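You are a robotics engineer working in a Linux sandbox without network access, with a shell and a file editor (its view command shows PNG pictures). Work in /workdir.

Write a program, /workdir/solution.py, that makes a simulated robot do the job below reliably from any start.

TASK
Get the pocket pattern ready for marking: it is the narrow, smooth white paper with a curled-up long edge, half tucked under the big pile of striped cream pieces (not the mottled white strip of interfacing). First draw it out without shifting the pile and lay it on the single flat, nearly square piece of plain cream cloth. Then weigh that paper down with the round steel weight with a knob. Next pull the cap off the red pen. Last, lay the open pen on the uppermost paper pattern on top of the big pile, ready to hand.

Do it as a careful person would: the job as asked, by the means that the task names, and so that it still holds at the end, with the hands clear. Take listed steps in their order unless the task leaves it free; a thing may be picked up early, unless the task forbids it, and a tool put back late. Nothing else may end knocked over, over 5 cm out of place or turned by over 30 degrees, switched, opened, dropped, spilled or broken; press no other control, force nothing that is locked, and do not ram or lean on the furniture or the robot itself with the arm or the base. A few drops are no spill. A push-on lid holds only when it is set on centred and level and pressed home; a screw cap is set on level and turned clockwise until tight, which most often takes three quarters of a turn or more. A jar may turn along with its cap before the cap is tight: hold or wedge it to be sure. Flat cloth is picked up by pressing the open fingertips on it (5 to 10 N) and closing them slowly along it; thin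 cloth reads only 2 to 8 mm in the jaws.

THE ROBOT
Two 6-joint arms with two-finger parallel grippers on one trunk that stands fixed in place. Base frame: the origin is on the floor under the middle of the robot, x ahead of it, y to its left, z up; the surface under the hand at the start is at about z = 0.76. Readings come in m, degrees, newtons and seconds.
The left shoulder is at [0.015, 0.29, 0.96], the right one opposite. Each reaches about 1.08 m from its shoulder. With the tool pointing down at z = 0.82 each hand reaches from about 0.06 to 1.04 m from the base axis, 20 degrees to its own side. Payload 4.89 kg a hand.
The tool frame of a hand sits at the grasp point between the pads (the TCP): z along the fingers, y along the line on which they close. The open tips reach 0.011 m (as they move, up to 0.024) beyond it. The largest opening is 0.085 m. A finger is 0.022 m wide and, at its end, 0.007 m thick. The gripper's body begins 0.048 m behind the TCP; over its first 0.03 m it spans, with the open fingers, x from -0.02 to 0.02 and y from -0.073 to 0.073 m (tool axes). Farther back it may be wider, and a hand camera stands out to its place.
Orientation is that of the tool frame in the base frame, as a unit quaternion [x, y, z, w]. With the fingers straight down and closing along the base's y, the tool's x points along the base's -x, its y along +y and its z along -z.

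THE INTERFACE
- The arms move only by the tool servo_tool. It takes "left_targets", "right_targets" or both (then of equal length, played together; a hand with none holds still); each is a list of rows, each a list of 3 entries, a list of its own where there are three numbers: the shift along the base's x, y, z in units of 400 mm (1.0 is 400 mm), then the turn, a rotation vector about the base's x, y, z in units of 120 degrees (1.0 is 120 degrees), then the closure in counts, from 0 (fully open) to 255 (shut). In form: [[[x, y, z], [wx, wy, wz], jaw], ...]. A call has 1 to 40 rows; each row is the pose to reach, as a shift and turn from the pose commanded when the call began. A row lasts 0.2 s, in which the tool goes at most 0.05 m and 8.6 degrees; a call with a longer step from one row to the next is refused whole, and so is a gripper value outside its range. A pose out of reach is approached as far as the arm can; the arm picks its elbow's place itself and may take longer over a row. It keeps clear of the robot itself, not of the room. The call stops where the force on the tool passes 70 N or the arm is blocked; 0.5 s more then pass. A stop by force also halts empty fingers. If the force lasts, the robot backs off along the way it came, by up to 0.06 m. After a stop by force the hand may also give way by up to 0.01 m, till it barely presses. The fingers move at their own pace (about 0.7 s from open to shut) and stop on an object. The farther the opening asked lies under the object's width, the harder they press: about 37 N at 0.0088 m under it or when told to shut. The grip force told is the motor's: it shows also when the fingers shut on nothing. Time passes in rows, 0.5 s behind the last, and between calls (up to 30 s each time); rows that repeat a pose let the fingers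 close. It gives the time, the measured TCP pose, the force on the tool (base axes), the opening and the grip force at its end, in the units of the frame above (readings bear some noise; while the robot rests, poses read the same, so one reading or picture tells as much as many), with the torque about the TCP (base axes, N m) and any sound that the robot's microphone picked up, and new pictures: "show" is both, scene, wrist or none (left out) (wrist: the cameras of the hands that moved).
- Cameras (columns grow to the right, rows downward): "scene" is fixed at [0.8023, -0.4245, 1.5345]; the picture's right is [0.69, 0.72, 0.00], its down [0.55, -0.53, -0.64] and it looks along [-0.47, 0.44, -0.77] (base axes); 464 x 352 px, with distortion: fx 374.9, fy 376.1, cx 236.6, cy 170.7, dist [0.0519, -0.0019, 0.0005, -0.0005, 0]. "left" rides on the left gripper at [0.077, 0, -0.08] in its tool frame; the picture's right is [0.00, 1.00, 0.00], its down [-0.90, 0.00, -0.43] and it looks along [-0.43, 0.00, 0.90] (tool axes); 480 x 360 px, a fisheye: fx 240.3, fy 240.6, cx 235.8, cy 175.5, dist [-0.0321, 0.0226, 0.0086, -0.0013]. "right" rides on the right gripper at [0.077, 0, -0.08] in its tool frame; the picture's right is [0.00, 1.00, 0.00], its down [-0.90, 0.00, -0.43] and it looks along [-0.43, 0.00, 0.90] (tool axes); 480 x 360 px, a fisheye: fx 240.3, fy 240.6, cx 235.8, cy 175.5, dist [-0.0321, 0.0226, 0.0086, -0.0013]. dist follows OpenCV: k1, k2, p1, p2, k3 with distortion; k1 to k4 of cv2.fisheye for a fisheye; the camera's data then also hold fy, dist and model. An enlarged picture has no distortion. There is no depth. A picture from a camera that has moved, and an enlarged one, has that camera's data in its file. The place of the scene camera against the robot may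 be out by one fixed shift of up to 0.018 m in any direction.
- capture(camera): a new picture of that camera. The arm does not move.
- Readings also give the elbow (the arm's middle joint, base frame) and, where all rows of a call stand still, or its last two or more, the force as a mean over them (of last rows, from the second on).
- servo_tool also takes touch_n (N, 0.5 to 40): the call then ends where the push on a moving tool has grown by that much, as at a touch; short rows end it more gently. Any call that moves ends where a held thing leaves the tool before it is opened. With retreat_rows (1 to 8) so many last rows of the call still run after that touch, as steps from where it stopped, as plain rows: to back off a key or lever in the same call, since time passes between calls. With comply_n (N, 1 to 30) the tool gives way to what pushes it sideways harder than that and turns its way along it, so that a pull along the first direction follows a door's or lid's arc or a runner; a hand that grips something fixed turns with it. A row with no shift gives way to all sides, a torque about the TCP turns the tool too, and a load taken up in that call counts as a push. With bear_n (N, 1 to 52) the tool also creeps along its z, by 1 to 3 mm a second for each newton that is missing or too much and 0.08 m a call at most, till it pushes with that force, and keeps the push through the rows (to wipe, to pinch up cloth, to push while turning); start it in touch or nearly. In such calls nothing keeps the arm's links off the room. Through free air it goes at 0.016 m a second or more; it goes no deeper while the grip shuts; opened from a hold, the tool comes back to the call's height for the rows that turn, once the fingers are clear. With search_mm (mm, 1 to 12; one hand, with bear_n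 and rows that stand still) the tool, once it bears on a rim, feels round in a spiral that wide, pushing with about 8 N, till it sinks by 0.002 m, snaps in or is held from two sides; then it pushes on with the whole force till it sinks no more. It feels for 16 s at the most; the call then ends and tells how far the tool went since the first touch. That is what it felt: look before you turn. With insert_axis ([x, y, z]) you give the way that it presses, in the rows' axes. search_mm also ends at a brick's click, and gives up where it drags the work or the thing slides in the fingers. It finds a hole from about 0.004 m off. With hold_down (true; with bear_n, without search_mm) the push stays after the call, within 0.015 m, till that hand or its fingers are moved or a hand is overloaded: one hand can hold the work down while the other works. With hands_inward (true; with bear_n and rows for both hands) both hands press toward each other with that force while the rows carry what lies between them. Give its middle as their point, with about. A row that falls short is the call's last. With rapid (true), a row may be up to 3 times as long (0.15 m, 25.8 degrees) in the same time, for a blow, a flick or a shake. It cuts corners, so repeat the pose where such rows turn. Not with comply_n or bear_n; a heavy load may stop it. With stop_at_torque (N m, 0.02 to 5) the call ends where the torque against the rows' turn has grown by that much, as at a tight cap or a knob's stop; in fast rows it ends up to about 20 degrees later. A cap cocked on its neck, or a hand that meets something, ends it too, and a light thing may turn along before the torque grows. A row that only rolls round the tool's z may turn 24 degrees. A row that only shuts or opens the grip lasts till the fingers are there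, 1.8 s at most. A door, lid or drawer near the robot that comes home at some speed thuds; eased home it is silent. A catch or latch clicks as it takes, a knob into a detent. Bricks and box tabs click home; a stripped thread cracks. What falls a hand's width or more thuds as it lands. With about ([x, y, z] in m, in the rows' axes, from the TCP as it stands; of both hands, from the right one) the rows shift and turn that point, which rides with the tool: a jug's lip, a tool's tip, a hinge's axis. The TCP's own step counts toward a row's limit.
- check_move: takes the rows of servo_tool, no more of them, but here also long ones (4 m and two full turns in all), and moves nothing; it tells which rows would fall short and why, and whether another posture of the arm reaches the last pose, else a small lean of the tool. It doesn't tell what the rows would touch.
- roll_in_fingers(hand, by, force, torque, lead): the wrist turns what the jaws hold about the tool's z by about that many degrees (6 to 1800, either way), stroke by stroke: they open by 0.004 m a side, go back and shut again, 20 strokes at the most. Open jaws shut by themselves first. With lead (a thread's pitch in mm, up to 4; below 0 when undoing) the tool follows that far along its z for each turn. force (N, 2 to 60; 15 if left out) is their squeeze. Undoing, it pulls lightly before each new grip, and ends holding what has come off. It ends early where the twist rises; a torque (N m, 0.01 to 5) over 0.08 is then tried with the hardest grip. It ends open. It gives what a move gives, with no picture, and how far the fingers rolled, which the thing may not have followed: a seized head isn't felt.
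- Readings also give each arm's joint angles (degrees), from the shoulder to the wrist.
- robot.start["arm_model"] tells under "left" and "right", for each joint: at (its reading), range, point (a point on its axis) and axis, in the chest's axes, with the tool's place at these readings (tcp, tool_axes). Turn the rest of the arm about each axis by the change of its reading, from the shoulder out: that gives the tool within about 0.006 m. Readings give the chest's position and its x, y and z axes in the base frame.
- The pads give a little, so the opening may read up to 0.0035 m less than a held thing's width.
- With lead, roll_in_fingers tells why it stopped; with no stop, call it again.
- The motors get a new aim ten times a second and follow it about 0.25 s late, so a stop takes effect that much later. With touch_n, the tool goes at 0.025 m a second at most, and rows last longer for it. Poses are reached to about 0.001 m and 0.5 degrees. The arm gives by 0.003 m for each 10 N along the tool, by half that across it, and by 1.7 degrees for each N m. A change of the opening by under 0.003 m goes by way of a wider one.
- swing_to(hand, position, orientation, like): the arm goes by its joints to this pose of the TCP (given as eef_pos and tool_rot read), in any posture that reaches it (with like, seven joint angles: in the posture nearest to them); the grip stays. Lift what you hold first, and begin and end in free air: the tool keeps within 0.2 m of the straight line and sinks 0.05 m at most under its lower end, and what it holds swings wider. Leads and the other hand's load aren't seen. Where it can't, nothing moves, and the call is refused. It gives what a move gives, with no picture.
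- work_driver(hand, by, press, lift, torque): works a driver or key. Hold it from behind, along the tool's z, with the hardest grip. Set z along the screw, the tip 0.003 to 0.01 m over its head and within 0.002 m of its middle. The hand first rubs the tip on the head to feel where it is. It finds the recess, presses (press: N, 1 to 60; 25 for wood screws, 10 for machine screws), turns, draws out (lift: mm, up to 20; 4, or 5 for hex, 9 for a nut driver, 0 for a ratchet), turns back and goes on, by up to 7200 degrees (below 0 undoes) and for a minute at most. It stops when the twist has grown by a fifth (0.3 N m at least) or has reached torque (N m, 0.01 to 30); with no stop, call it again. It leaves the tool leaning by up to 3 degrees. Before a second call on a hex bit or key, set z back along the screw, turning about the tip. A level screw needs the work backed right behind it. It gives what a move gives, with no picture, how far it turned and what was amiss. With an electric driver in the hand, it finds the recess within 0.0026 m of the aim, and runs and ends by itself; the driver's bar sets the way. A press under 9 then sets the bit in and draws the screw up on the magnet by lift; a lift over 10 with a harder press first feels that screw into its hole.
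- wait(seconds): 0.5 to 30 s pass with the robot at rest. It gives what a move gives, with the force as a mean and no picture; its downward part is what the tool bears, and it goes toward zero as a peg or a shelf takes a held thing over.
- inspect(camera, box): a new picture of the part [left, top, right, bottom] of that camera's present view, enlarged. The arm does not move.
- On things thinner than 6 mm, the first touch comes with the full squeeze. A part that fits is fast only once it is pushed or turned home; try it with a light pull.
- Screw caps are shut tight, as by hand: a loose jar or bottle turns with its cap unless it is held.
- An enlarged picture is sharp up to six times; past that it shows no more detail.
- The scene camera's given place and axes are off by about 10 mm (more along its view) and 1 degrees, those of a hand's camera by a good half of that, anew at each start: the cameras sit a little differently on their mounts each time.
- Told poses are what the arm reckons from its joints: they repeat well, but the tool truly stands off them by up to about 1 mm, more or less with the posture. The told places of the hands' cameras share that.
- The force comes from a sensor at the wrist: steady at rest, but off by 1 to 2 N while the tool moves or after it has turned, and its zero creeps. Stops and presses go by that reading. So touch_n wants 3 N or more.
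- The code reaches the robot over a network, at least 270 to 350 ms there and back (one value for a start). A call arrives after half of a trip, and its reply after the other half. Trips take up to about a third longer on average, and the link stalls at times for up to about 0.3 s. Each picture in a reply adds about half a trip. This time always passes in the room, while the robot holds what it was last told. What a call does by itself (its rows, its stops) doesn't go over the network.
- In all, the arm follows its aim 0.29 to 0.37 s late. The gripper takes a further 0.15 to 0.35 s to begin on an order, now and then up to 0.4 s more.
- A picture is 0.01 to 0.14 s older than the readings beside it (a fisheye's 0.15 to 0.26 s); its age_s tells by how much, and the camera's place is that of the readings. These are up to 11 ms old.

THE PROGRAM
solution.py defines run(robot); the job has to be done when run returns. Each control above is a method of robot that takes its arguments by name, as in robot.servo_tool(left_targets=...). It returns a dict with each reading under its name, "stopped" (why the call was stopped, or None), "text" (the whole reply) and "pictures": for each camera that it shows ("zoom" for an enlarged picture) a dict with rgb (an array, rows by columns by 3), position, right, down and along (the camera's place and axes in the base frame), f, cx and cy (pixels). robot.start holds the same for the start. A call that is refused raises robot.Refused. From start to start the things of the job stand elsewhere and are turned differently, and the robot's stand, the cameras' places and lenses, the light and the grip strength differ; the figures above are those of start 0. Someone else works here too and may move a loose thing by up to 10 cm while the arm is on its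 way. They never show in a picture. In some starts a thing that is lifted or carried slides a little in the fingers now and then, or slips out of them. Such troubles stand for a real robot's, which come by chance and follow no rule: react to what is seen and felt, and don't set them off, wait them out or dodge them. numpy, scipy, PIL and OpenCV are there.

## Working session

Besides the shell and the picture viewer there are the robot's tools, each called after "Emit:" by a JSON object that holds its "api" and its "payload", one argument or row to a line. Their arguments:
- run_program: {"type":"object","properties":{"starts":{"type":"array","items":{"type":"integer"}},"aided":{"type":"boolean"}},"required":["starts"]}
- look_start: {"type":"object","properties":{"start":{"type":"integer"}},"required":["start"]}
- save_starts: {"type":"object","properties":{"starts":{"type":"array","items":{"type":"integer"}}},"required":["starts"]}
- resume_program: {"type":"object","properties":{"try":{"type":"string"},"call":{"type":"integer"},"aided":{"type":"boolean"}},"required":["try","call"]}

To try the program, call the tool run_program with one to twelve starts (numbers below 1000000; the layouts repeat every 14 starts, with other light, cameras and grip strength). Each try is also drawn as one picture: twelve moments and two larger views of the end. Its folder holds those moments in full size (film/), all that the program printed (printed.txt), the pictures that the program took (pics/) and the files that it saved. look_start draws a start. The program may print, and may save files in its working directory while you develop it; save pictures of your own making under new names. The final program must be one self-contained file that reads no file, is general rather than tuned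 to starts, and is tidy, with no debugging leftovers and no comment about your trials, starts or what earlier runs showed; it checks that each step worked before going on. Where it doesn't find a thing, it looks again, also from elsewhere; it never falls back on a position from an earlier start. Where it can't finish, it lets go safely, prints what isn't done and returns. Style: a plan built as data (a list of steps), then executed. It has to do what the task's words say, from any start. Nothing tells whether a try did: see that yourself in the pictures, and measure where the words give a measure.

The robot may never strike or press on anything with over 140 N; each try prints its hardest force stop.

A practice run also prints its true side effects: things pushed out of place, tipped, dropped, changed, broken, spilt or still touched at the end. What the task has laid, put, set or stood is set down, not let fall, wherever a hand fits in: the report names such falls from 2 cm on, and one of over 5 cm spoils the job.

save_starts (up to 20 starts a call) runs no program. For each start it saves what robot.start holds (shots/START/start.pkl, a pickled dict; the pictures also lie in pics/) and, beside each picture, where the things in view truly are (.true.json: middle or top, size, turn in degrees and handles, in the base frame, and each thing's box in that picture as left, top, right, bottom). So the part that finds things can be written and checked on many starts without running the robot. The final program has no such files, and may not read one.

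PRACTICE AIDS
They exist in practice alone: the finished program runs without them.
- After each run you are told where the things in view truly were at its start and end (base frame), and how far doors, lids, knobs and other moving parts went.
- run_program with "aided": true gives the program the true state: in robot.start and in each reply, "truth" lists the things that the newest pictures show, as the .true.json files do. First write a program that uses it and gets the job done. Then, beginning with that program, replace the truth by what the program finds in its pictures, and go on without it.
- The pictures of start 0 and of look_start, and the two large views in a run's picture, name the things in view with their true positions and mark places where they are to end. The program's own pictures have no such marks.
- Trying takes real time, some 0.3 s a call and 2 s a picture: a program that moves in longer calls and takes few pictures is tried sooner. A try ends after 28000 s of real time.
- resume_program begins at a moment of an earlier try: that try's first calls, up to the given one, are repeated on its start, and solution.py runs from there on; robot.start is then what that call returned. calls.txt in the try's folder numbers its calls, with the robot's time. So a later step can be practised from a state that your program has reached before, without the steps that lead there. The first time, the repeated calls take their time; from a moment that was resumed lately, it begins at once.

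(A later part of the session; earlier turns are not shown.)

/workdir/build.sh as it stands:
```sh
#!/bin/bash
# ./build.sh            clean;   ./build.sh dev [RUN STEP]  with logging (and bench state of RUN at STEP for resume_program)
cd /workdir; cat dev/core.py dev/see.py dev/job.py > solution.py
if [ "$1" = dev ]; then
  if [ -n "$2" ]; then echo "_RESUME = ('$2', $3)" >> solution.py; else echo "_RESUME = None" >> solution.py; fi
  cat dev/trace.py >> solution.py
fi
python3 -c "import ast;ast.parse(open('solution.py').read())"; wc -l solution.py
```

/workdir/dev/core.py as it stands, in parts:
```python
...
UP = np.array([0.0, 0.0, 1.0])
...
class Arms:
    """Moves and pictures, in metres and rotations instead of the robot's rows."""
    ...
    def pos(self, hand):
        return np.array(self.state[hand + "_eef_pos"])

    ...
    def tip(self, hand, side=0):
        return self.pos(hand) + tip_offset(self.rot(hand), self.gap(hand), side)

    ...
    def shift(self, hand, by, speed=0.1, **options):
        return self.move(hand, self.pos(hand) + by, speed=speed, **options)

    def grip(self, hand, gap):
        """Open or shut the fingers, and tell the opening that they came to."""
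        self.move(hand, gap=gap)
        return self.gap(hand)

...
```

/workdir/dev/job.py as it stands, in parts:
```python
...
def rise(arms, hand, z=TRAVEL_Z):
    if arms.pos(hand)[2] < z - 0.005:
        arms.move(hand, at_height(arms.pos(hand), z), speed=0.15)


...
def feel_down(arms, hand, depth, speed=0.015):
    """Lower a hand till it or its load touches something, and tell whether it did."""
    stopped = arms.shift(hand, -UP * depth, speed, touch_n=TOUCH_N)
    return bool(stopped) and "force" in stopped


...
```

View /workdir/dev/t.png

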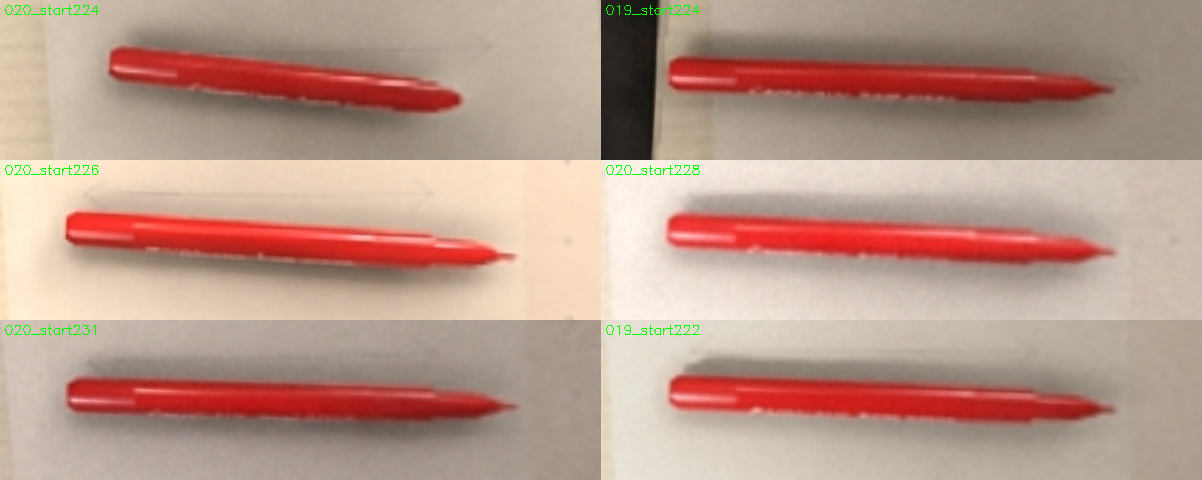

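```bash
cd /workdir; sed -n '70,80p' runs/020_start224/calls.txt | cut -c1-160; cat > dev/hook.py <<'E'
def run(robot):
    robot.start['pictures'] = robot.capture(camera='left')['pictures']
    a = Arms(robot)
    def shot(tag):
        r = robot.inspect(camera='scene', box=[150, 230, 330, 352])
        cv2.imwrite(f's_{tag}.png', r['pictures']['zoom']['rgb'][:, :, ::-1])
        cv2.imwrite(f'l_{tag}.png', robot.capture(camera='left')['pictures']['left']['rgb'][:, :, ::-1])
        print(tag, a.pos('left'), a.state['left_contact_force'])
    shot('0')
    feel_down(a, 'left', a.tip('left')[2] - 0.782 + 0.005, 0.012); shot('1')
    a.shift('left', UP * 0.0015); a.grip('left', 0.022); shot('2')
    rise(a, 'left'); shot('3')
E
./build.sh dev
```

```text
70 124.2 s servo_tool
71 124.7 s capture
72 128.7 s servo_tool
73 131.3 s servo_tool
74 132.3 s servo_tool
75 133.8 s servo_tool
76 135.5 s servo_tool
77 137.2 s servo_tool
78 137.6 s capture
79 141.5 s servo_tool
80 141.9 s capture
1365 solution.py
```

```bash
cd /workdir && cat build.sh && cat dev/hook.py && wc -l dev/*.py solution.py
```

```text
#!/bin/bash
# ./build.sh            clean;   ./build.sh dev [RUN STEP]  with logging (and bench state of RUN at STEP for resume_program)
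cd /workdir; cat dev/core.py dev/see.py dev/job.py > solution.py
if [ "$1" = dev ]; then
  if [ -n "$2" ]; then echo "_RESUME = ('$2', $3)" >> solution.py; else echo "_RESUME = None" >> solution.py; fi
  cat dev/trace.py >> solution.py
fi
python3 -c "import ast;ast.parse(open('solution.py').read())"; wc -l solution.py
def run(robot):
    robot.start['pictures'] = robot.capture(camera='left')['pictures']
    a = Arms(robot)
    def shot(tag):
        r = robot.inspect(camera='scene', box=[150, 230, 330, 352])
        cv2.imwrite(f's_{tag}.png', r['pictures']['zoom']['rgb'][:, :, ::-1])
        cv2.imwrite(f'l_{tag}.png', robot.capture(camera='left')['pictures']['left']['rgb'][:, :, ::-1])
        print(tag, a.pos('left'), a.state['left_contact_force'])
    shot('0')
    feel_down(a, 'left', a.tip('left')[2] - 0.782 + 0.005, 0.012); shot('1')
    a.shift('left', UP * 0.0015); a.grip('left', 0.022); shot('2')
    rise(a, 'left'); shot('3')
    17 dev/L.py
   323 dev/core.py
   312 dev/core_016.py
    27 dev/ds.py
    28 dev/e1.py
    23 dev/e2.py
    21 dev/e3.py
    28 dev/e4.py
    65 dev/e5.py
    28 dev/g1.py
    12 dev/hook.py
    13 dev/hook_drop.py
    15 dev/hook_shift.py
   569 dev/job.py
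   550 dev/job_016.py
    90 dev/lib0.py
    15 dev/mont.py
    13 dev/p1.py
    19 dev/p2.py
    15 dev/p3.py
    17 dev/p4.py
    28 dev/q1.py
    21 dev/q2.py
    16 dev/q3.py
   387 dev/see.py
   350 dev/see_016.py
    12 dev/show.py
  1295 dev/sol_016_dev.py
    15 dev/tile.py
    85 dev/trace.py
    14 dev/v1.py
    11 dev/v2.py
    24 dev/v3.py
    14 dev/v4.py
    39 dev/w1.py
    11 dev/w2.py
  1365 solution.py
  5887 total
```

```bash
cd /workdir && cat dev/job.py
```

```text
# ---------------------------------------------------------------- getting about

TRAVEL_Z = TABLE_Z + 0.1    # a grasp point this high keeps the fingers over everything
RIGHT_REST = np.array([0.45, -0.58, 1.03])
LEFT_REST = np.array([0.45, 0.25, 1.03])
# Spots over which the left hand looks for things: those near the robot, and those further out.
NEAR_LOOKOUTS = [(0.38, 0.1), (0.36, -0.15), (0.38, 0.35), (0.56, 0.15), (0.56, -0.12)]
FAR_LOOKOUTS = [(0.56, -0.1), (0.5, -0.25), (0.6, 0.12), (0.38, 0.1), (0.38, 0.35)]
LOOKOUT_Z = TABLE_Z + 0.32
TOUCH_N = 3.0


@dataclass
class Bench:
    """The arms, and what has been seen of the things."""
    arms: Arms
    cloth: Optional[np.ndarray] = None          # corners
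    paper: Optional[Paper] = None               # as last seen off the cloth
    weight_spot: Optional[np.ndarray] = None    # on the laid paper
    weight: Optional[np.ndarray] = None
    pen: Optional[Stick] = None
    pile: Optional[np.ndarray] = None           # outline
    pattern: Optional[np.ndarray] = None        # outline of the uppermost pattern
    pattern_middle: Optional[np.ndarray] = None
    held: Optional[str] = None                  # what the left hand holds


def need(thing, complaint):
    if thing is None or thing is False:
        raise Setback(complaint)
    return thing


def reachable_facing(degrees):
    """That heading if the left wrist can turn to it, else the opposite one."""
    degrees = (degrees + 180) % 360 - 180
    if LEFT_FACING[0] <= degrees <= LEFT_FACING[1]:
        return degrees
    return degrees - np.copysign(180, degrees)


def reach(arms, hand, position, rotation=None, gap=None, speed=0.24):
    """Move through free air, and make sure that the hand got there."""
    stopped = arms.move(hand, position, rotation, gap, speed)
    if stopped or np.linalg.norm(arms.pos(hand) - position) > 0.005:
        raise Setback(f"the {hand} hand did not get to its place ({stopped or 'out of reach'})")


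def rise(arms, hand, z=TRAVEL_Z):
    if arms.pos(hand)[2] < z - 0.005:
        arms.move(hand, at_height(arms.pos(hand), z), speed=0.15)


def travel(arms, position, rotation, gap=None):
    """Take the empty left hand over the things on the table, as near to a pose as it gets."""
    if apart(arms.pos("left"), position) > 0.03:
        rise(arms, "left")
    now, then = arms.facing("left"), heading(rotation.apply([-1.0, 0.0, 0.0]))
    if abs(now - then) > 150:
        arms.move("left", rotation=attitude((now + then) / 2))
    stopped = arms.move("left", position, rotation, gap)
    if stopped and "force" in stopped:
        raise Setback(f"the left hand met something on its way ({stopped})")


def hover(arms, target, height, back, facing=0.0, roll=0.0, gap=FULL_GAP):
    """Hold the left camera that high over a point and that far short of it."""
    grasp_point = target + UP * (height - CAMERA_UP) + direction(facing) * (CAMERA_BACK - back)
    travel(arms, grasp_point, attitude(facing, roll=roll), gap)


def search(arms, lookouts, finder, name):
    """Look from one spot after another till the finder sees its thing."""
    for spot in lookouts:
        travel(arms, at_height(spot, LOOKOUT_Z), attitude(), FULL_GAP)
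        found = finder(arms.look())
        if found is not None:
            return found
    raise Setback(f"{name} is nowhere to be seen")


def feel_down(arms, hand, depth, speed=0.015):
    """Lower a hand till it or its load touches something, and tell whether it did."""
    stopped = arms.shift(hand, -UP * depth, speed, touch_n=TOUCH_N)
    return bool(stopped) and "force" in stopped


def ease_onto(arms, hand, position):
    """Bring open fingers down round a thing; where they meet its support early, just clear of that."""
    if arms.move(hand, position, speed=0.025, touch_n=TOUCH_N + 1) and arms.pos(hand)[2] > position[2] + 0.001:
        arms.shift(hand, UP * 0.003)


def holds(arms, hand, widths):
    return bool(widths[0] <= arms.gap(hand) <= widths[1])


def carry(bench, position, widths, rotation=None, speed=0.12):
    """Move what the left hand holds, and make sure that it is still held."""
    arms = bench.arms
    stopped = arms.move("left", position, rotation, speed=speed)
    if not holds(arms, "left", widths):
        name, bench.held = bench.held, None
        raise Setback(f"{name} slipped out of the fingers")
    if np.linalg.norm(arms.pos("left") - position) > 0.005:
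        raise Setback(f"{bench.held} did not get to its place ({stopped or 'out of reach'})")


def let_go(bench):
    """Set down whatever is held, open both hands and lift them clear."""
    arms = bench.arms
    if arms.jaw["right"] == 0:
        arms.grip("right", PEN_GAP)
    if arms.pos("right")[2] < TRAVEL_Z + 0.05:
        rest_right(arms)
    if bench.held:
        feel_down(arms, "left", max(0.005, arms.tip("left")[2] - TABLE_Z + 0.003), 0.025)
        if bench.held == "the paper":
            arms.shift("left", UP * PAPER_RELEASE_HEIGHT)
            release_paper(bench)
        bench.held = None
    if arms.jaw["left"] == 0:
        arms.grip("left", arms.gap("left") + 0.014)
    rise(arms, "left")


def rest_right(arms):
    rise(arms, "right")
    arms.move("right", RIGHT_REST, attitude())


# ---------------------------------------------------------------- looking the table over

def calibrate(bench):
    """Find the cloth, and use its edges to correct the mount of the left hand's camera."""
    arms = bench.arms
    arms.move_both({"left": (at_height(NEAR_LOOKOUTS[0], LOOKOUT_Z), attitude(), FULL_GAP),
                    "right": (RIGHT_REST, attitude(), PEN_GAP)})
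    overview = arms.look()
    corners = find_cloth(overview)
    if corners is None:
        corners = search(arms, NEAR_LOOKOUTS[1:], find_cloth, "the square cloth")
    views = [arms.zoom(corners)]
    for facing in (45.0, -60.0):
        hover(arms, corners.mean(axis=0), 0.3, 0.03, facing)
        views.append(arms.zoom(corners))
    mount, disagreement = fit_mount(views, corners)
    need(disagreement < 0.001, "the views of the cloth do not agree")
    arms.mount = mount
    for view in views + [overview]:
        view.remount(mount)
    bench.cloth = need(find_cloth(views[0]), "the square cloth is not in plain view")
    bench.weight, bench.pen = find_weight(overview), find_pen(overview)


def view_cloth(bench):
    """A fresh picture of the cloth from above; its corners are noted anew."""
    arms = bench.arms
    for _ in range(2):
        hover(arms, bench.cloth.mean(axis=0), 0.28, 0.04)
        view = arms.zoom(bench.cloth, 0.025)
        corners = find_cloth(view)
        if corners is not None:
            bench.cloth = corners
            return view
        bench.cloth = search(arms, NEAR_LOOKOUTS, find_cloth, "the square cloth")
    raise Setback("the square cloth is not in plain view")


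def study_pile(bench):
    """Find the uppermost pattern on the pile and its height, and the paper beside it."""
    arms = bench.arms

    def pattern_in(overview):
        bench.pile = find_pile(overview, bench.cloth)
        if bench.pile is None:
            return None
        view = arms.zoom(bench.pile, 0.06)
        found = find_top_pattern(view, TABLE_Z + 0.02)
        bench.paper = find_paper(view)
        return None if found is None else (view, *found)

    first, outline, middle = search(arms, FAR_LOOKOUTS, pattern_in, "the pattern on the pile")
    hover(arms, middle + [0.0, 0.06, 0.0], 0.24, 0.04)
    second = arms.zoom(outline, 0.06)
    z = need(matching_height([first, second], middle), "the pile's height is not clear")
    found = find_top_pattern(second, z) or find_top_pattern(first, z)
    bench.pattern, bench.pattern_middle = need(found, "the pile's top is not clear")


# ---------------------------------------------------------------- the paper

SCOOP_ROLL = 50.0           # the hand leans this far, so that the paper is hardly bent
SCOOP_GAP = 0.016
SCOOP_FROM_CORNER = 0.018
SCOOP_RUN_UP = 0.008
SCOOP_DEPTH = 0.013
PAPER_WIDTH = 0.07
PAPER_RELEASE_HEIGHT = 0.008
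PAPER_GRIP = (0.0, 0.005)


def measure_paper(bench):
    """The paper with its curled edge in space, from a look from above and one from the side."""
    arms = bench.arms

    def paper_in(overview):
        pile = find_pile(overview, bench.cloth)
        return find_paper(overview) or (None if pile is None else find_paper(arms.zoom(pile, 0.06)))

    rough = bench.paper or search(arms, FAR_LOOKOUTS, paper_in, "the pocket pattern")
    bench.paper = None
    middle = at_height(rough.middle, TABLE_Z)
    facing = (heading(rough.end - rough.start) + 90) % 180 - 90
    side = np.sign(np.cross(direction(facing), rough.outward)[2])
    views = []
    for aside, height, roll in ((0.0, 0.2, 0.0), (0.13, 0.18, 40.0)):
        hover(arms, middle + rough.outward * aside, height, 0.05, facing, side * roll, 0.06)
        views.append(arms.zoom(rough.outline[::10], 0.035))
    papers = [need(find_paper(view, middle), "the pocket pattern is not in plain view") for view in views]
    return need(edge_in_space(views, papers), "the paper's curled edge is not clear")


def release_paper(bench):
    """Open the leaning hand a little and draw its lower finger out from under the paper."""
    arms = bench.arms
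    arms.grip("left", 0.012)
    bench.held = None
    arms.shift("left", -level(arms.rot("left").apply(UP)) * 0.027, 0.03)


def laying_pose(bench, to_middle, contact):
    """A pose in which the held paper lies in the middle of the cloth and the arm can back off.

    Best is the paper square with the cloth, the hand leaning away from the robot.
    """
    arms = bench.arms
    sides = bench.cloth - np.roll(bench.cloth, 1, axis=0)
    away = heading(sides[np.argmax(sides[:, 0])])
    lean = heading(-arms.rot("left").apply(UP))
    for swing in (0, 25, 50, -25, 75, -50):
        turn = Rotation.from_euler("z", away + swing - lean, degrees=True)
        rotation = turn * arms.rot("left")
        tip = at_height(bench.cloth.mean(axis=0) - turn.apply(to_middle), contact + PAPER_RELEASE_HEIGHT)
        laid, back = tip - tip_offset(rotation, 0.0), direction(away + swing)
        over = at_height(laid - back * 0.02, arms.pos("left")[2])
        if arms.can_reach("left", [over, laid, laid + back * 0.035, at_height(laid + back * 0.035, TRAVEL_Z)], rotation):
            return over, laid, rotation
    raise Setback("the arm cannot lay the paper on the cloth")


def lay_paper(bench):
    """Slide a finger under the paper's curled edge, draw it out and lay it on the cloth."""
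    arms = bench.arms
    paper = measure_paper(bench)
    along, outward = level(paper.end - paper.start), paper.outward
    facing = reachable_facing(heading(along))
    side = np.sign(np.cross(direction(facing), outward)[2])
    rotation = attitude(facing, roll=side * SCOOP_ROLL)
    on_table = TABLE_Z + FINGER_END * np.sin(np.radians(SCOOP_ROLL))
    pinch = at_height(paper.start + along * SCOOP_FROM_CORNER, on_table)

    start = pinch + outward * SCOOP_RUN_UP - tip_offset(rotation, SCOOP_GAP, side)
    travel(arms, start + UP * 0.04, rotation, SCOOP_GAP)
    reach(arms, "left", start + UP * 0.006, rotation, speed=0.1)
    need(feel_down(arms, "left", 0.01, 0.006), "the finger did not meet the table")
    need(bool(arms.pos("left")[2] < start[2] + 0.003), "something lies beside the paper's edge")
    contact = arms.tip("left", side)[2]
    arms.shift("left", -outward * (SCOOP_RUN_UP + SCOOP_DEPTH / 2), 0.015)
    arms.shift("left", -outward * SCOOP_DEPTH / 2 + UP * 0.001, 0.015)
    arms.grip("left", 0.0)
    bench.held = "the paper"

    carry(bench, arms.pos("left") + outward * 0.045 + UP * 0.004, PAPER_GRIP, speed=0.035)
    carry(bench, arms.pos("left") + outward * 0.01 + UP * 0.047, PAPER_GRIP)
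    span = (paper.outline - pinch) @ along
    to_middle = along * (span.min() + span.max()) / 2 - outward * (PAPER_WIDTH / 2 - SCOOP_DEPTH)
    over, laid, rotation = laying_pose(bench, to_middle, contact)
    carry(bench, over, PAPER_GRIP, rotation, speed=0.13)
    carry(bench, laid, PAPER_GRIP, speed=0.06)
    release_paper(bench)


def laid_paper(bench, view):
    """The paper's outline on the cloth, or None; a picture filled by the cloth is the least glaring."""
    middle = bench.cloth.mean(axis=0)
    closer = bench.arms.zoom(middle + 0.8 * (bench.cloth - middle), 0.0)
    found = find_laid_paper(closer, bench.cloth) or find_laid_paper(view, bench.cloth)
    if found is None:
        return None
    outline, bench.weight_spot = found
    return outline


def paper_is_laid(bench):
    return laid_paper(bench, view_cloth(bench)) is not None


# ---------------------------------------------------------------- the weight

KNOB_GAP = 0.044
KNOB_GRIP = (0.01, 0.021)
KNOB_TIP_HEIGHT = 0.013     # the fingertips stay just over the disc
WEIGHT_LIFT = 0.019


def knob_attitude(bench, weight):
    """A way to turn the hand in which it reaches both the weight and its place on the paper."""
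    way = [at_height(weight, TRAVEL_Z), at_height(weight, TABLE_Z + 0.03), at_height(bench.weight_spot, TABLE_Z + 0.03)]
    for facing in (0.0, -45.0, -90.0, 45.0, -135.0):
        if bench.arms.can_reach("left", way, attitude(facing)):
            return attitude(facing)
    raise Setback("the weight is out of reach")


def sight_weight(bench):
    """Hold the open fingers just over the knob, and tell where the weight stands now."""
    arms = bench.arms
    weight = bench.weight
    for _ in range(5):
        if weight is None:
            weight = search(arms, NEAR_LOOKOUTS, find_weight, "the weight")
        travel(arms, at_height(weight, TABLE_Z + 0.072), knob_attitude(bench, weight), KNOB_GAP)
        expected, weight = weight, find_weight(arms.look())
        if weight is None:
            weight = find_weight(arms.zoom(expected, 0.04))
        if weight is not None and apart(weight, expected) < 0.006:
            return weight
    raise Setback("the weight is not in plain view")


def weigh_down(bench):
    """Take the weight by its knob and set it on the paper."""
    arms = bench.arms
    weight = sight_weight(bench)
    bench.weight = None
    grasp = at_height(weight, TABLE_Z + KNOB_TIP_HEIGHT + tip_reach(0.016))
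    reach(arms, "left", at_height(weight, TABLE_Z + 0.057), speed=0.1)
    ease_onto(arms, "left", grasp)
    arms.grip("left", 0.0)
    need(holds(arms, "left", KNOB_GRIP), "the fingers missed the knob")
    bench.held = "the weight"
    carrying_z = arms.pos("left")[2] + WEIGHT_LIFT
    carry(bench, at_height(grasp, carrying_z), KNOB_GRIP, speed=0.06)
    carry(bench, at_height(bench.weight_spot, carrying_z), KNOB_GRIP)
    need(feel_down(arms, "left", WEIGHT_LIFT + 0.006), "the weight did not come to rest")
    arms.grip("left", KNOB_GAP)
    bench.held = None


def paper_is_weighted(bench):
    view = view_cloth(bench)
    paper = need(laid_paper(bench, view), "the paper is not in plain view on the cloth")
    bench.weight = find_weight(view)
    return bench.weight is not None and depth_inside(paper, bench.weight) > 0.75 * WEIGHT_RADIUS


# ---------------------------------------------------------------- the pen

PEN_LEAN = 15.0             # the two hands lean apart by this much each
PEN_GAP = 0.034
BARREL_GRIP = (0.006, 0.015)
CAP_GRIP = (0.009, 0.018)
HOLD_FROM_REAR = 0.047
OPEN_PEN_LENGTH = 0.135
CAPPED_FROM = 0.14          # a pen whose red part is shorter has no cap on
CAP_PULL = 0.055
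AXIS_OVER_TIP = 0.0014      # with it the fingers' lower corners stay just over the table
PEN_CLEARANCE = 0.018


def rightward(along):
    """That direction or its opposite, whichever the left hand faces with more ease."""
    return along if LEFT_FACING[0] <= heading(along) < LEFT_FACING[0] + 180 else -along


def pen_grasp(point, along):
    """The pose in which leaning fingers hold that point of the pen's axis."""
    rotation = attitude(heading(along), PEN_LEAN + np.degrees(np.arcsin(along[2])))
    return point - UP * AXIS_OVER_TIP - tip_offset(rotation, 2 * PEN_RADIUS), rotation


def pen_axis_point(arms, hand="left"):
    """The point of the held pen's axis between the fingers."""
    return arms.tip(hand) + UP * AXIS_OVER_TIP


def sight_pen(bench):
    """The pen in space, from a close look from its side and one from above."""
    arms = bench.arms
    for _ in range(5):
        rough = bench.pen or search(arms, NEAR_LOOKOUTS, find_pen, "the red pen")
        facing = heading(rightward(rough.along))
        views = []
        for aside, roll in ((0.04, 22.0), (0.0, 0.0)):
            hover(arms, rough.middle + direction(facing + 90) * aside, 0.17, 0.05, facing, roll, 0.06)
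            views.insert(0, arms.zoom(rough.ends, 0.035))
        bench.pen = pen_in_space(views, rough.middle)
        if bench.pen is not None:
            return bench.pen
        bench.pen = find_pen(arms.look())
    raise Setback("the red pen is not in plain view")


def take_pen(bench, pen):
    """Grip the barrel with the left hand."""
    arms = bench.arms
    along = rightward(pen.along)
    hold = pen.middle - along * (pen.length / 2 - HOLD_FROM_REAR)
    grasp, rotation = pen_grasp(hold, along)
    near_pile = depth_inside(bench.pile, hold) > -PEN_GAP
    over = grasp + UP * (PEN_CLEARANCE + near_pile * max(0.0, bench.pattern_middle[2] - hold[2]))
    travel(arms, over + UP * 0.022, rotation, PEN_GAP)
    reach(arms, "left", over, rotation, speed=0.1)
    overhang = pen_overhang(arms.look(), hold, level(along))
    need(overhang is not None and abs(overhang - HOLD_FROM_REAR) < 0.015, "the pen is no longer under the fingers")
    ease_onto(arms, "left", grasp - UP * min(0.002, hold[2] - PEN_RADIUS - TABLE_Z))
    arms.grip("left", 0.0)
    need(holds(arms, "left", BARREL_GRIP), "the fingers missed the pen")
    bench.held, bench.pen = "the pen", None


def held_overhang(bench):
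    arms = bench.arms
    return need(pen_overhang(arms.look(), pen_axis_point(arms), direction(arms.facing("left"))),
                "the pen does not sit well in the fingers")


def put_pen(bench, spot, length, turn=0.0):
    """Lift the held pen over the pile's height, turn it by some degrees and lay its middle on a spot."""
    arms = bench.arms
    facing = arms.facing("left")
    lift = max(0.012, bench.pattern_middle[2] + PEN_CLEARANCE - arms.tip("left")[2])
    carry(bench, arms.pos("left") + UP * lift, BARREL_GRIP, attitude(facing, PEN_LEAN), speed=0.08)
    along = direction(facing + turn)
    laid, rotation = pen_grasp(spot - along * (length / 2 - held_overhang(bench)), along)
    carry(bench, at_height(laid, arms.pos("left")[2]), BARREL_GRIP, rotation)
    need(feel_down(arms, "left", arms.tip("left")[2] - spot[2] + 0.005, 0.012), "the pen did not come to rest")
    arms.shift("left", UP * 0.0015)
    arms.grip("left", 0.022)
    bench.held = None
    rise(arms, "left")


def lies_handy(bench, pen):
    """Whether the cap points to the right hand's side, with room round it for the fingers."""
    cap = pen.ends[1] - pen.along * CAP_LENGTH / 2
    return abs(heading(pen.along) + 90) < 40 and depth_inside(bench.pile, cap) < -0.03


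def shift_pen(bench, pen):
    """Lay the capped pen on bare table, with its cap towards the right hand."""
    arms = bench.arms
    least_x = bench.cloth[:, 0].min() + 0.05
    spot = search(arms, NEAR_LOOKOUTS, lambda view: find_bare_spot(view, pen.middle, least_x), "room for the pen")
    take_pen(bench, pen)
    wanted = -90 if direction(arms.facing("left")) @ pen.along > 0 else 90
    put_pen(bench, spot, pen.length, min(wanted - arms.facing("left"), 150))


def uncap(bench):
    """Hold the cap on the table with the right hand and draw the pen out of it with the left."""
    arms = bench.arms
    pen = sight_pen(bench)
    if pen.length < CAPPED_FROM:
        return
    if not lies_handy(bench, pen):
        shift_pen(bench, pen)
        pen = sight_pen(bench)
        need(lies_handy(bench, pen), "the right hand cannot get at the cap")
    take_pen(bench, pen)
    along = direction(arms.facing("left"))
    cap = pen_axis_point(arms) + along * (pen.length - held_overhang(bench) - CAP_LENGTH / 2)
    grasp, rotation = pen_grasp(cap, -along)
    reach(arms, "right", grasp + along * 0.04 + UP * 0.09, rotation, PEN_GAP)
    reach(arms, "right", grasp + UP * PEN_CLEARANCE, rotation, speed=0.12)
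    ease_onto(arms, "right", grasp)
    arms.grip("right", 0.0)
    need(holds(arms, "right", CAP_GRIP), "the fingers missed the cap")
    carry(bench, arms.pos("left") - along * CAP_PULL + UP * 0.003, BARREL_GRIP, speed=0.025)
    need(holds(arms, "right", CAP_GRIP), "the cap slipped out of the fingers")
    arms.grip("right", PEN_GAP)


def cap_is_off(bench):
    """The right hand must see the cap lying by itself as it backs away; a pen let go of must be seen open."""
    arms = bench.arms
    if not bench.held:
        return sight_pen(bench).length < CAPPED_FROM
    cap = pen_axis_point(arms, "right")
    rise(arms, "right", TRAVEL_Z + 0.01)
    sticks = red_sticks(arms.look("right"), cap)
    rest_right(arms)
    return any(stick.length < 1.6 * CAP_LENGTH and apart(stick.middle, cap) < 0.06 for stick in sticks)


def lay_pen(bench):
    """Lay the open pen across the middle of the uppermost pattern."""
    if not bench.held:
        take_pen(bench, sight_pen(bench))
    put_pen(bench, bench.pattern_middle, OPEN_PEN_LENGTH)


def pen_is_laid(bench):
    """The pen must lie on the pattern's middle, or elsewhere on it with both ends."""
    arms = bench.arms
    hover(arms, bench.pattern_middle, 0.2, 0.06, arms.facing("left"), gap=0.06)
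    pen = bench.pen = find_pen(arms.look(), bench.pattern_middle, bench.pattern_middle[2])
    if pen is None:
        return False
    wholly_on = all(depth_inside(bench.pattern, end) > -0.005 for end in pen.ends)
    return apart(pen.middle, bench.pattern_middle) < 0.02 or wholly_on and depth_inside(bench.pattern, pen.middle) > 0.04


def withdraw(bench):
    travel(bench.arms, LEFT_REST, attitude())


# ---------------------------------------------------------------- the plan

@dataclass
class Step:
    name: str
    act: Callable
    check: Optional[Callable] = None
    tries: int = 5


PLAN = [
    Step("find the square cloth and calibrate the camera on it", calibrate),
    Step("find the pile and its uppermost pattern", study_pile),
    Step("draw out the pocket pattern and lay it on the cloth", lay_paper, paper_is_laid, tries=6),
    Step("weigh the paper down", weigh_down, paper_is_weighted, tries=12),
    Step("pull the cap off the pen", uncap, cap_is_off, tries=8),
    Step("lay the open pen on the uppermost pattern", lay_pen, pen_is_laid, tries=12),
    Step("take the hands clear", withdraw),
]


def attempt(step, part, bench):
    """Run a step's act or check; after a setback, let go safely and give False."""
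    try:
        outcome = part(bench)
        return outcome is None or bool(outcome)
    except (Setback, bench.arms.robot.Refused) as setback:
        print(f"{step.name}: {setback}")
        let_go(bench)
        return False


def carry_out(step, bench):
    """Try a step till its check holds, and tell whether it came to that."""
    for _ in range(step.tries):
        acted = attempt(step, step.act, bench)
        if acted if step.check is None else attempt(step, step.check, bench):
            return True
        let_go(bench)
    return False


def run(robot):
    bench = Bench(Arms(robot))
    for number, step in enumerate(PLAN):
        if not carry_out(step, bench):
            print("Not done: " + "; ".join(left.name for left in PLAN[number:]))
            return
    print("All steps are done.")
```

```bash
cd /workdir && cat dev/core.py
```

```text
"""Get the pocket pattern ready for marking.

The left hand does the looking and the carrying; the right hand holds the cap.
All places come from the left hand's camera, whose mount is first calibrated on
the edges of the square cloth.  The job is the list PLAN at the end of the file.
"""
from dataclasses import dataclass
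from functools import cached_property
from typing import Callable, Optional

import cv2
import numpy as np
from scipy import ndimage
from scipy.optimize import least_squares
from scipy.spatial.distance import cdist
from scipy.spatial.transform import Rotation

TABLE_Z = 0.76
UP = np.array([0.0, 0.0, 1.0])

# Gripper geometry, in metres.
FULL_GAP = 0.085
FINGER_WIDTH = 0.022
FINGER_END = 0.007
CAMERA_BACK = 0.077         # the camera sits this far behind the way it faces ...
CAMERA_UP = 0.08            # ... and this far above the grasp point
LEFT_FACING = (-170.0, 95.0)  # headings that the left wrist can turn to, degrees


class Setback(Exception):
    """A step did not work; it may be tried again."""


# ---------------------------------------------------------------- geometry

def unit(vector):
    return np.asarray(vector, float) / np.linalg.norm(vector)


def at_height(point, z):
    return np.array([point[0], point[1], z])


def level(vector):
    """The horizontal direction of a vector."""
    return unit([vector[0], vector[1], 0.0])


def heading(vector):
    return float(np.degrees(np.arctan2(vector[1], vector[0])))


def direction(degrees):
    return np.array([np.cos(np.radians(degrees)), np.sin(np.radians(degrees)), 0.0])


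def apart(a, b):
    """The horizontal distance between two points."""
    return float(np.hypot(a[0] - b[0], a[1] - b[1]))


def attitude(facing=0.0, lean=0.0, roll=0.0):
    """Fingers down, with the camera facing that heading.

    lean swings the fingers forward; roll swings them to the right.
    """
    return (Rotation.from_euler("z", facing, degrees=True) * Rotation.from_quat([0, 1, 0, 0])
            * Rotation.from_euler("YX", [-lean, roll], degrees=True))


def tip_reach(gap):
    """How far the fingertips stand beyond the grasp point at that opening."""
    sine = gap / 2 / 0.057 - 0.105
    return 0.011 + 0.057 * (np.sqrt(1 - sine ** 2) - 0.766)


def tip_offset(rotation, gap, side=0):
    """From the grasp point to a pad's tip (side +1 or -1) or to between both (0)."""
    return rotation.apply([0.0, side * gap / 2, tip_reach(gap)])


# ---------------------------------------------------------------- pictures

class View:
    """A picture of a hand's camera, with that camera's corrected pose."""

    def __init__(self, picture, tool_pos, tool_rot, gap, mount):
        self.picture = picture
        self.rgb = picture["rgb"]
        self.tool_pos, self.tool_rot, self.gap = tool_pos, tool_rot, gap
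        self.focal = np.array([picture["f"], picture.get("fy", picture["f"])])
        self.centre = np.array([picture["cx"], picture["cy"]])
        self.fisheye = picture["dist"] if picture.get("model") == "fisheye" else None
        self.remount(mount)

    def remount(self, mount):
        """Correct the told pose by a shift and a turn in the camera's own axes."""
        axes = np.column_stack([self.picture[name] for name in ("right", "down", "along")])
        self.position = np.asarray(self.picture["position"]) + axes @ mount[:3]
        self.axes = axes @ Rotation.from_rotvec(mount[3:]).as_matrix()

    def _bend(self, angle):
        return 1 + sum(k * angle ** (2 * i + 2) for i, k in enumerate(self.fisheye))

    def pixels(self, points):
        local = (np.asarray(points, float) - self.position) @ self.axes
        if self.fisheye is None:
            flat = local[..., :2] / np.maximum(local[..., 2:], 1e-3)
        else:
            radius = np.maximum(np.linalg.norm(local[..., :2], axis=-1, keepdims=True), 1e-9)
            angle = np.minimum(np.arctan2(radius, local[..., 2:]), 1.5)
            flat = local[..., :2] / radius * angle * self._bend(angle)
        return self.centre + self.focal * flat

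    def rays(self, pixels):
        flat = (np.asarray(pixels, float) - self.centre) / self.focal
        if self.fisheye is not None:
            bent = np.maximum(np.linalg.norm(flat, axis=-1, keepdims=True), 1e-9)
            angle = bent
            for _ in range(8):
                angle = bent / self._bend(angle)
            flat = flat / bent * np.tan(angle)
        local = np.concatenate([flat, np.ones_like(flat[..., :1])], axis=-1)
        return (local / np.linalg.norm(local, axis=-1, keepdims=True)) @ self.axes.T

    def on_plane(self, pixels, z):
        rays = self.rays(pixels)
        return self.position + rays * (z - self.position[2]) / rays[..., 2:]

    @cached_property
    def glare(self):
        """The share of the picture that is over-exposed."""
        return float((self.rgb.max(axis=2) >= 254).mean())

    @cached_property
    def clear(self):
        """The pixels that show the room, not the gripper or the lens's rim."""
        mask = np.ones(self.rgb.shape[:2], np.uint8)
        if self.fisheye is not None:
            rows, cols = np.indices(mask.shape)
            mask[np.hypot(cols - self.centre[0], rows - self.centre[1]) > 1.02 * self.focal[0]] = 0
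        half, reach = self.gap / 2, tip_reach(self.gap)
        boxes = [((-0.024, 0.024), (-0.075, 0.075), (-0.075, -0.045))]
        for side in (-1, 1):
            boxes.append(((-0.014, 0.014), (side * (half - 0.003), side * (half + 0.016)),
                          (reach - 0.045, reach + 0.004)))
            boxes.append(((-0.022, 0.022), (side * (half - 0.012), side * (half + 0.035)),
                          (-0.06, reach - 0.036)))
        for xs, ys, zs in boxes:
            lattice = np.stack(np.meshgrid(*(np.linspace(*span, 4) for span in (xs, ys, zs))), -1)
            outline = self.pixels(self.tool_pos + self.tool_rot.apply(lattice.reshape(-1, 3)))
            cv2.fillConvexPoly(mask, cv2.convexHull(np.clip(outline, -5e3, 5e3).astype(np.int32)), 0)
        return mask


class Chart:
    """A view redrawn as a level plane seen from above: rows run along x, columns along y."""

    def __init__(self, view, middle, half, cell, z=TABLE_Z):
        self.view, self.cell, self.z = view, cell, z
        self.origin = np.asarray(middle[:2], float) - half
        size = int(round(2 * half / cell)) + 1
        where = view.pixels(self.points(np.moveaxis(np.indices((size, size)), 0, -1)))
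        where = np.clip(where, -10, 5e3).astype(np.float32)
        self.rgb = cv2.remap(view.rgb.astype(np.float32), where, None, cv2.INTER_LINEAR,
                             borderMode=cv2.BORDER_REPLICATE)
        self.seen = cv2.remap(view.clear, where, None, cv2.INTER_NEAREST) > 0
        self.grey = self.rgb.mean(axis=2)

    def points(self, cells):
        flat = self.origin + np.asarray(cells, float) * self.cell
        return np.concatenate([flat, np.full_like(flat[..., :1], self.z)], axis=-1)

    def cells(self, points):
        return (np.asarray(points, float)[..., :2] - self.origin) / self.cell

    def sample(self, layer, points):
        cells = np.moveaxis(self.cells(points), -1, 0)
        return ndimage.map_coordinates(layer.astype(np.float32), cells, order=1, mode="nearest")

    def smooth(self, layer, metres):
        return cv2.GaussianBlur(layer.astype(np.float32), (0, 0), metres / self.cell)

    def disc(self, metres):
        size = 2 * max(1, int(round(metres / self.cell))) + 1
        return cv2.getStructuringElement(cv2.MORPH_ELLIPSE, (size, size))

    def morph(self, mask, operation, metres):
        return cv2.morphologyEx(mask.astype(np.uint8), operation, self.disc(metres)) > 0

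    def patches(self, mask, least, most=np.inf):
        """The connected parts of a mask with an area in that range, largest first."""
        count, labels, stats, _ = cv2.connectedComponentsWithStats(mask.astype(np.uint8), connectivity=4)
        areas = stats[:, cv2.CC_STAT_AREA] * self.cell ** 2
        order = [i for i in np.argsort(-areas) if i > 0 and least <= areas[i] <= most]
        return [labels == i for i in order]

    def area(self, mask):
        return float(mask.sum()) * self.cell ** 2

    def inside(self, mask):
        return self.points(np.argwhere(mask))

    def outline(self, mask):
        contours, _ = cv2.findContours(mask.astype(np.uint8), cv2.RETR_EXTERNAL, cv2.CHAIN_APPROX_NONE)
        return self.points(max(contours, key=len)[:, 0, ::-1])

    def polygon(self, corners):
        mask = np.zeros(self.grey.shape, np.uint8)
        cv2.fillPoly(mask, [np.round(self.cells(corners)[:, ::-1]).astype(np.int32)], 1)
        return mask > 0

    def cut_off(self, mask):
        """The share of a patch's rim at which the picture ends."""
        rim = self.morph(mask, cv2.MORPH_DILATE, 2 * self.cell) & ~mask
        shown = self.seen.copy()
        shown[[0, -1], :] = shown[:, [0, -1]] = False
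        return float((rim & ~shown).sum() + (mask & ~shown).sum()) / max(1, rim.sum())


# ---------------------------------------------------------------- the arms

class Arms:
    """Moves and pictures, in metres and rotations instead of the robot's rows."""

    def __init__(self, robot):
        self.robot = robot
        self.state = robot.start
        self.mount = np.zeros(6)
        self.jaw = {hand: 0.0 if self.state[hand + "_grip_force"] > 5 else self.gap(hand)
                    for hand in ("left", "right")}
        self.lens = robot.start["pictures"]["left"]
        to_tool = self.rot("left").inv()
        self.lens_place = to_tool.apply(self.lens["position"] - self.pos("left"))
        self.lens_axes = {name: to_tool.apply(self.lens[name]) for name in ("right", "down", "along")}

    def pos(self, hand):
        return np.array(self.state[hand + "_eef_pos"])

    def rot(self, hand):
        return Rotation.from_quat(self.state[hand + "_tool_rot"])

    def gap(self, hand):
        return self.state[hand + "_finger_gap"]

    def facing(self, hand):
        return heading(self.rot(hand).apply([-1.0, 0.0, 0.0]))

    def tip(self, hand, side=0):
        return self.pos(hand) + tip_offset(self.rot(hand), self.gap(hand), side)

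    def _way(self, hand, position, rotation, gap=None):
        """The shift, the turn in degrees and the opening that take a hand to a pose."""
        shift = np.zeros(3) if position is None else position - self.pos(hand)
        turn = np.zeros(3) if rotation is None else (rotation * self.rot(hand).inv()).as_rotvec(degrees=True)
        return shift, turn, self.jaw[hand] if gap is None else gap

    @staticmethod
    def _row(shift, turn, gap):
        return [(shift / 0.4).tolist(), (turn / 120).tolist(), float(np.clip(255 * (1 - gap / FULL_GAP), 0, 255))]

    def _rows(self, goals, speed, eased):
        ways = {hand: self._way(hand, *goal) for hand, goal in goals.items()}
        length = max(max(np.linalg.norm(shift) / (0.2 * speed), np.linalg.norm(turn) / 8.3)
                     for shift, turn, _ in ways.values())
        steps = np.ones(int(np.clip(np.ceil(length), 1, 36)))
        if eased and length > 1:
            steps = np.concatenate([[0.4], steps[1:], [0.5, 0.15]])
        shares = np.cumsum(steps) / steps.sum()
        return {hand + "_targets": [self._row(shift * share, turn * share, gap) for share in shares]
                for hand, (shift, turn, gap) in ways.items()}

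    def can_reach(self, hand, positions, rotation):
        """Whether a hand gets to these places one after another, turned like that."""
        rows = [self._row(*self._way(hand, position, rotation)) for position in positions]
        return "fall short" not in self.robot.check_move(**{hand + "_targets": rows})["text"]

    def move_both(self, goals, speed=0.24, **options):
        """Play goals, each hand: (position, rotation, gap) with None for "as it is".

        Returns why the call was stopped, or None.
        """
        self.state = self.robot.servo_tool(**self._rows(goals, speed, "touch_n" not in options), **options)
        for hand, (_, _, gap) in goals.items():
            if gap is not None:
                self.jaw[hand] = gap
        return self.state["stopped"]

    def move(self, hand, position=None, rotation=None, gap=None, speed=0.24, **options):
        return self.move_both({hand: (position, rotation, gap)}, speed, **options)

    def shift(self, hand, by, speed=0.1, **options):
        return self.move(hand, self.pos(hand) + by, speed=speed, **options)

    def grip(self, hand, gap):
        """Open or shut the fingers, and tell the opening that they came to."""
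        self.move(hand, gap=gap)
        return self.gap(hand)

    def _view(self, reply, name, hand):
        self.state = {**self.state, **reply}
        mount = self.mount if hand == "left" else np.zeros(6)
        return View(reply["pictures"][name], self.pos(hand), self.rot(hand), self.gap(hand), mount)

    def look(self, hand="left"):
        return self._view(self.robot.capture(camera=hand), hand, hand)

    def zoom(self, points, margin=0.02):
        """An enlarged picture of the left hand's camera that takes in these points, taken again if it glares."""
        rotation = self.rot("left")
        wide = dict(self.lens, position=self.pos("left") + rotation.apply(self.lens_place),
                    **{name: rotation.apply(axis) for name, axis in self.lens_axes.items()})
        around = np.atleast_2d(points)[:, None] + margin * np.array([direction(a) for a in range(0, 360, 45)])
        pixels = View(wide, None, None, None, self.mount).pixels(around.reshape(-1, 3))
        size = self.lens["rgb"].shape[1::-1]
        box = np.concatenate([np.clip(pixels.min(axis=0), 0, np.subtract(size, 40)),
                              np.clip(pixels.max(axis=0), 40, size)])
        views = []
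        for _ in range(3):
            views.append(self._view(self.robot.inspect(camera="left", box=box.astype(int).tolist()), "zoom", "left"))
            if views[-1].glare < 0.1:
                break
        return min(views, key=lambda view: view.glare)
```

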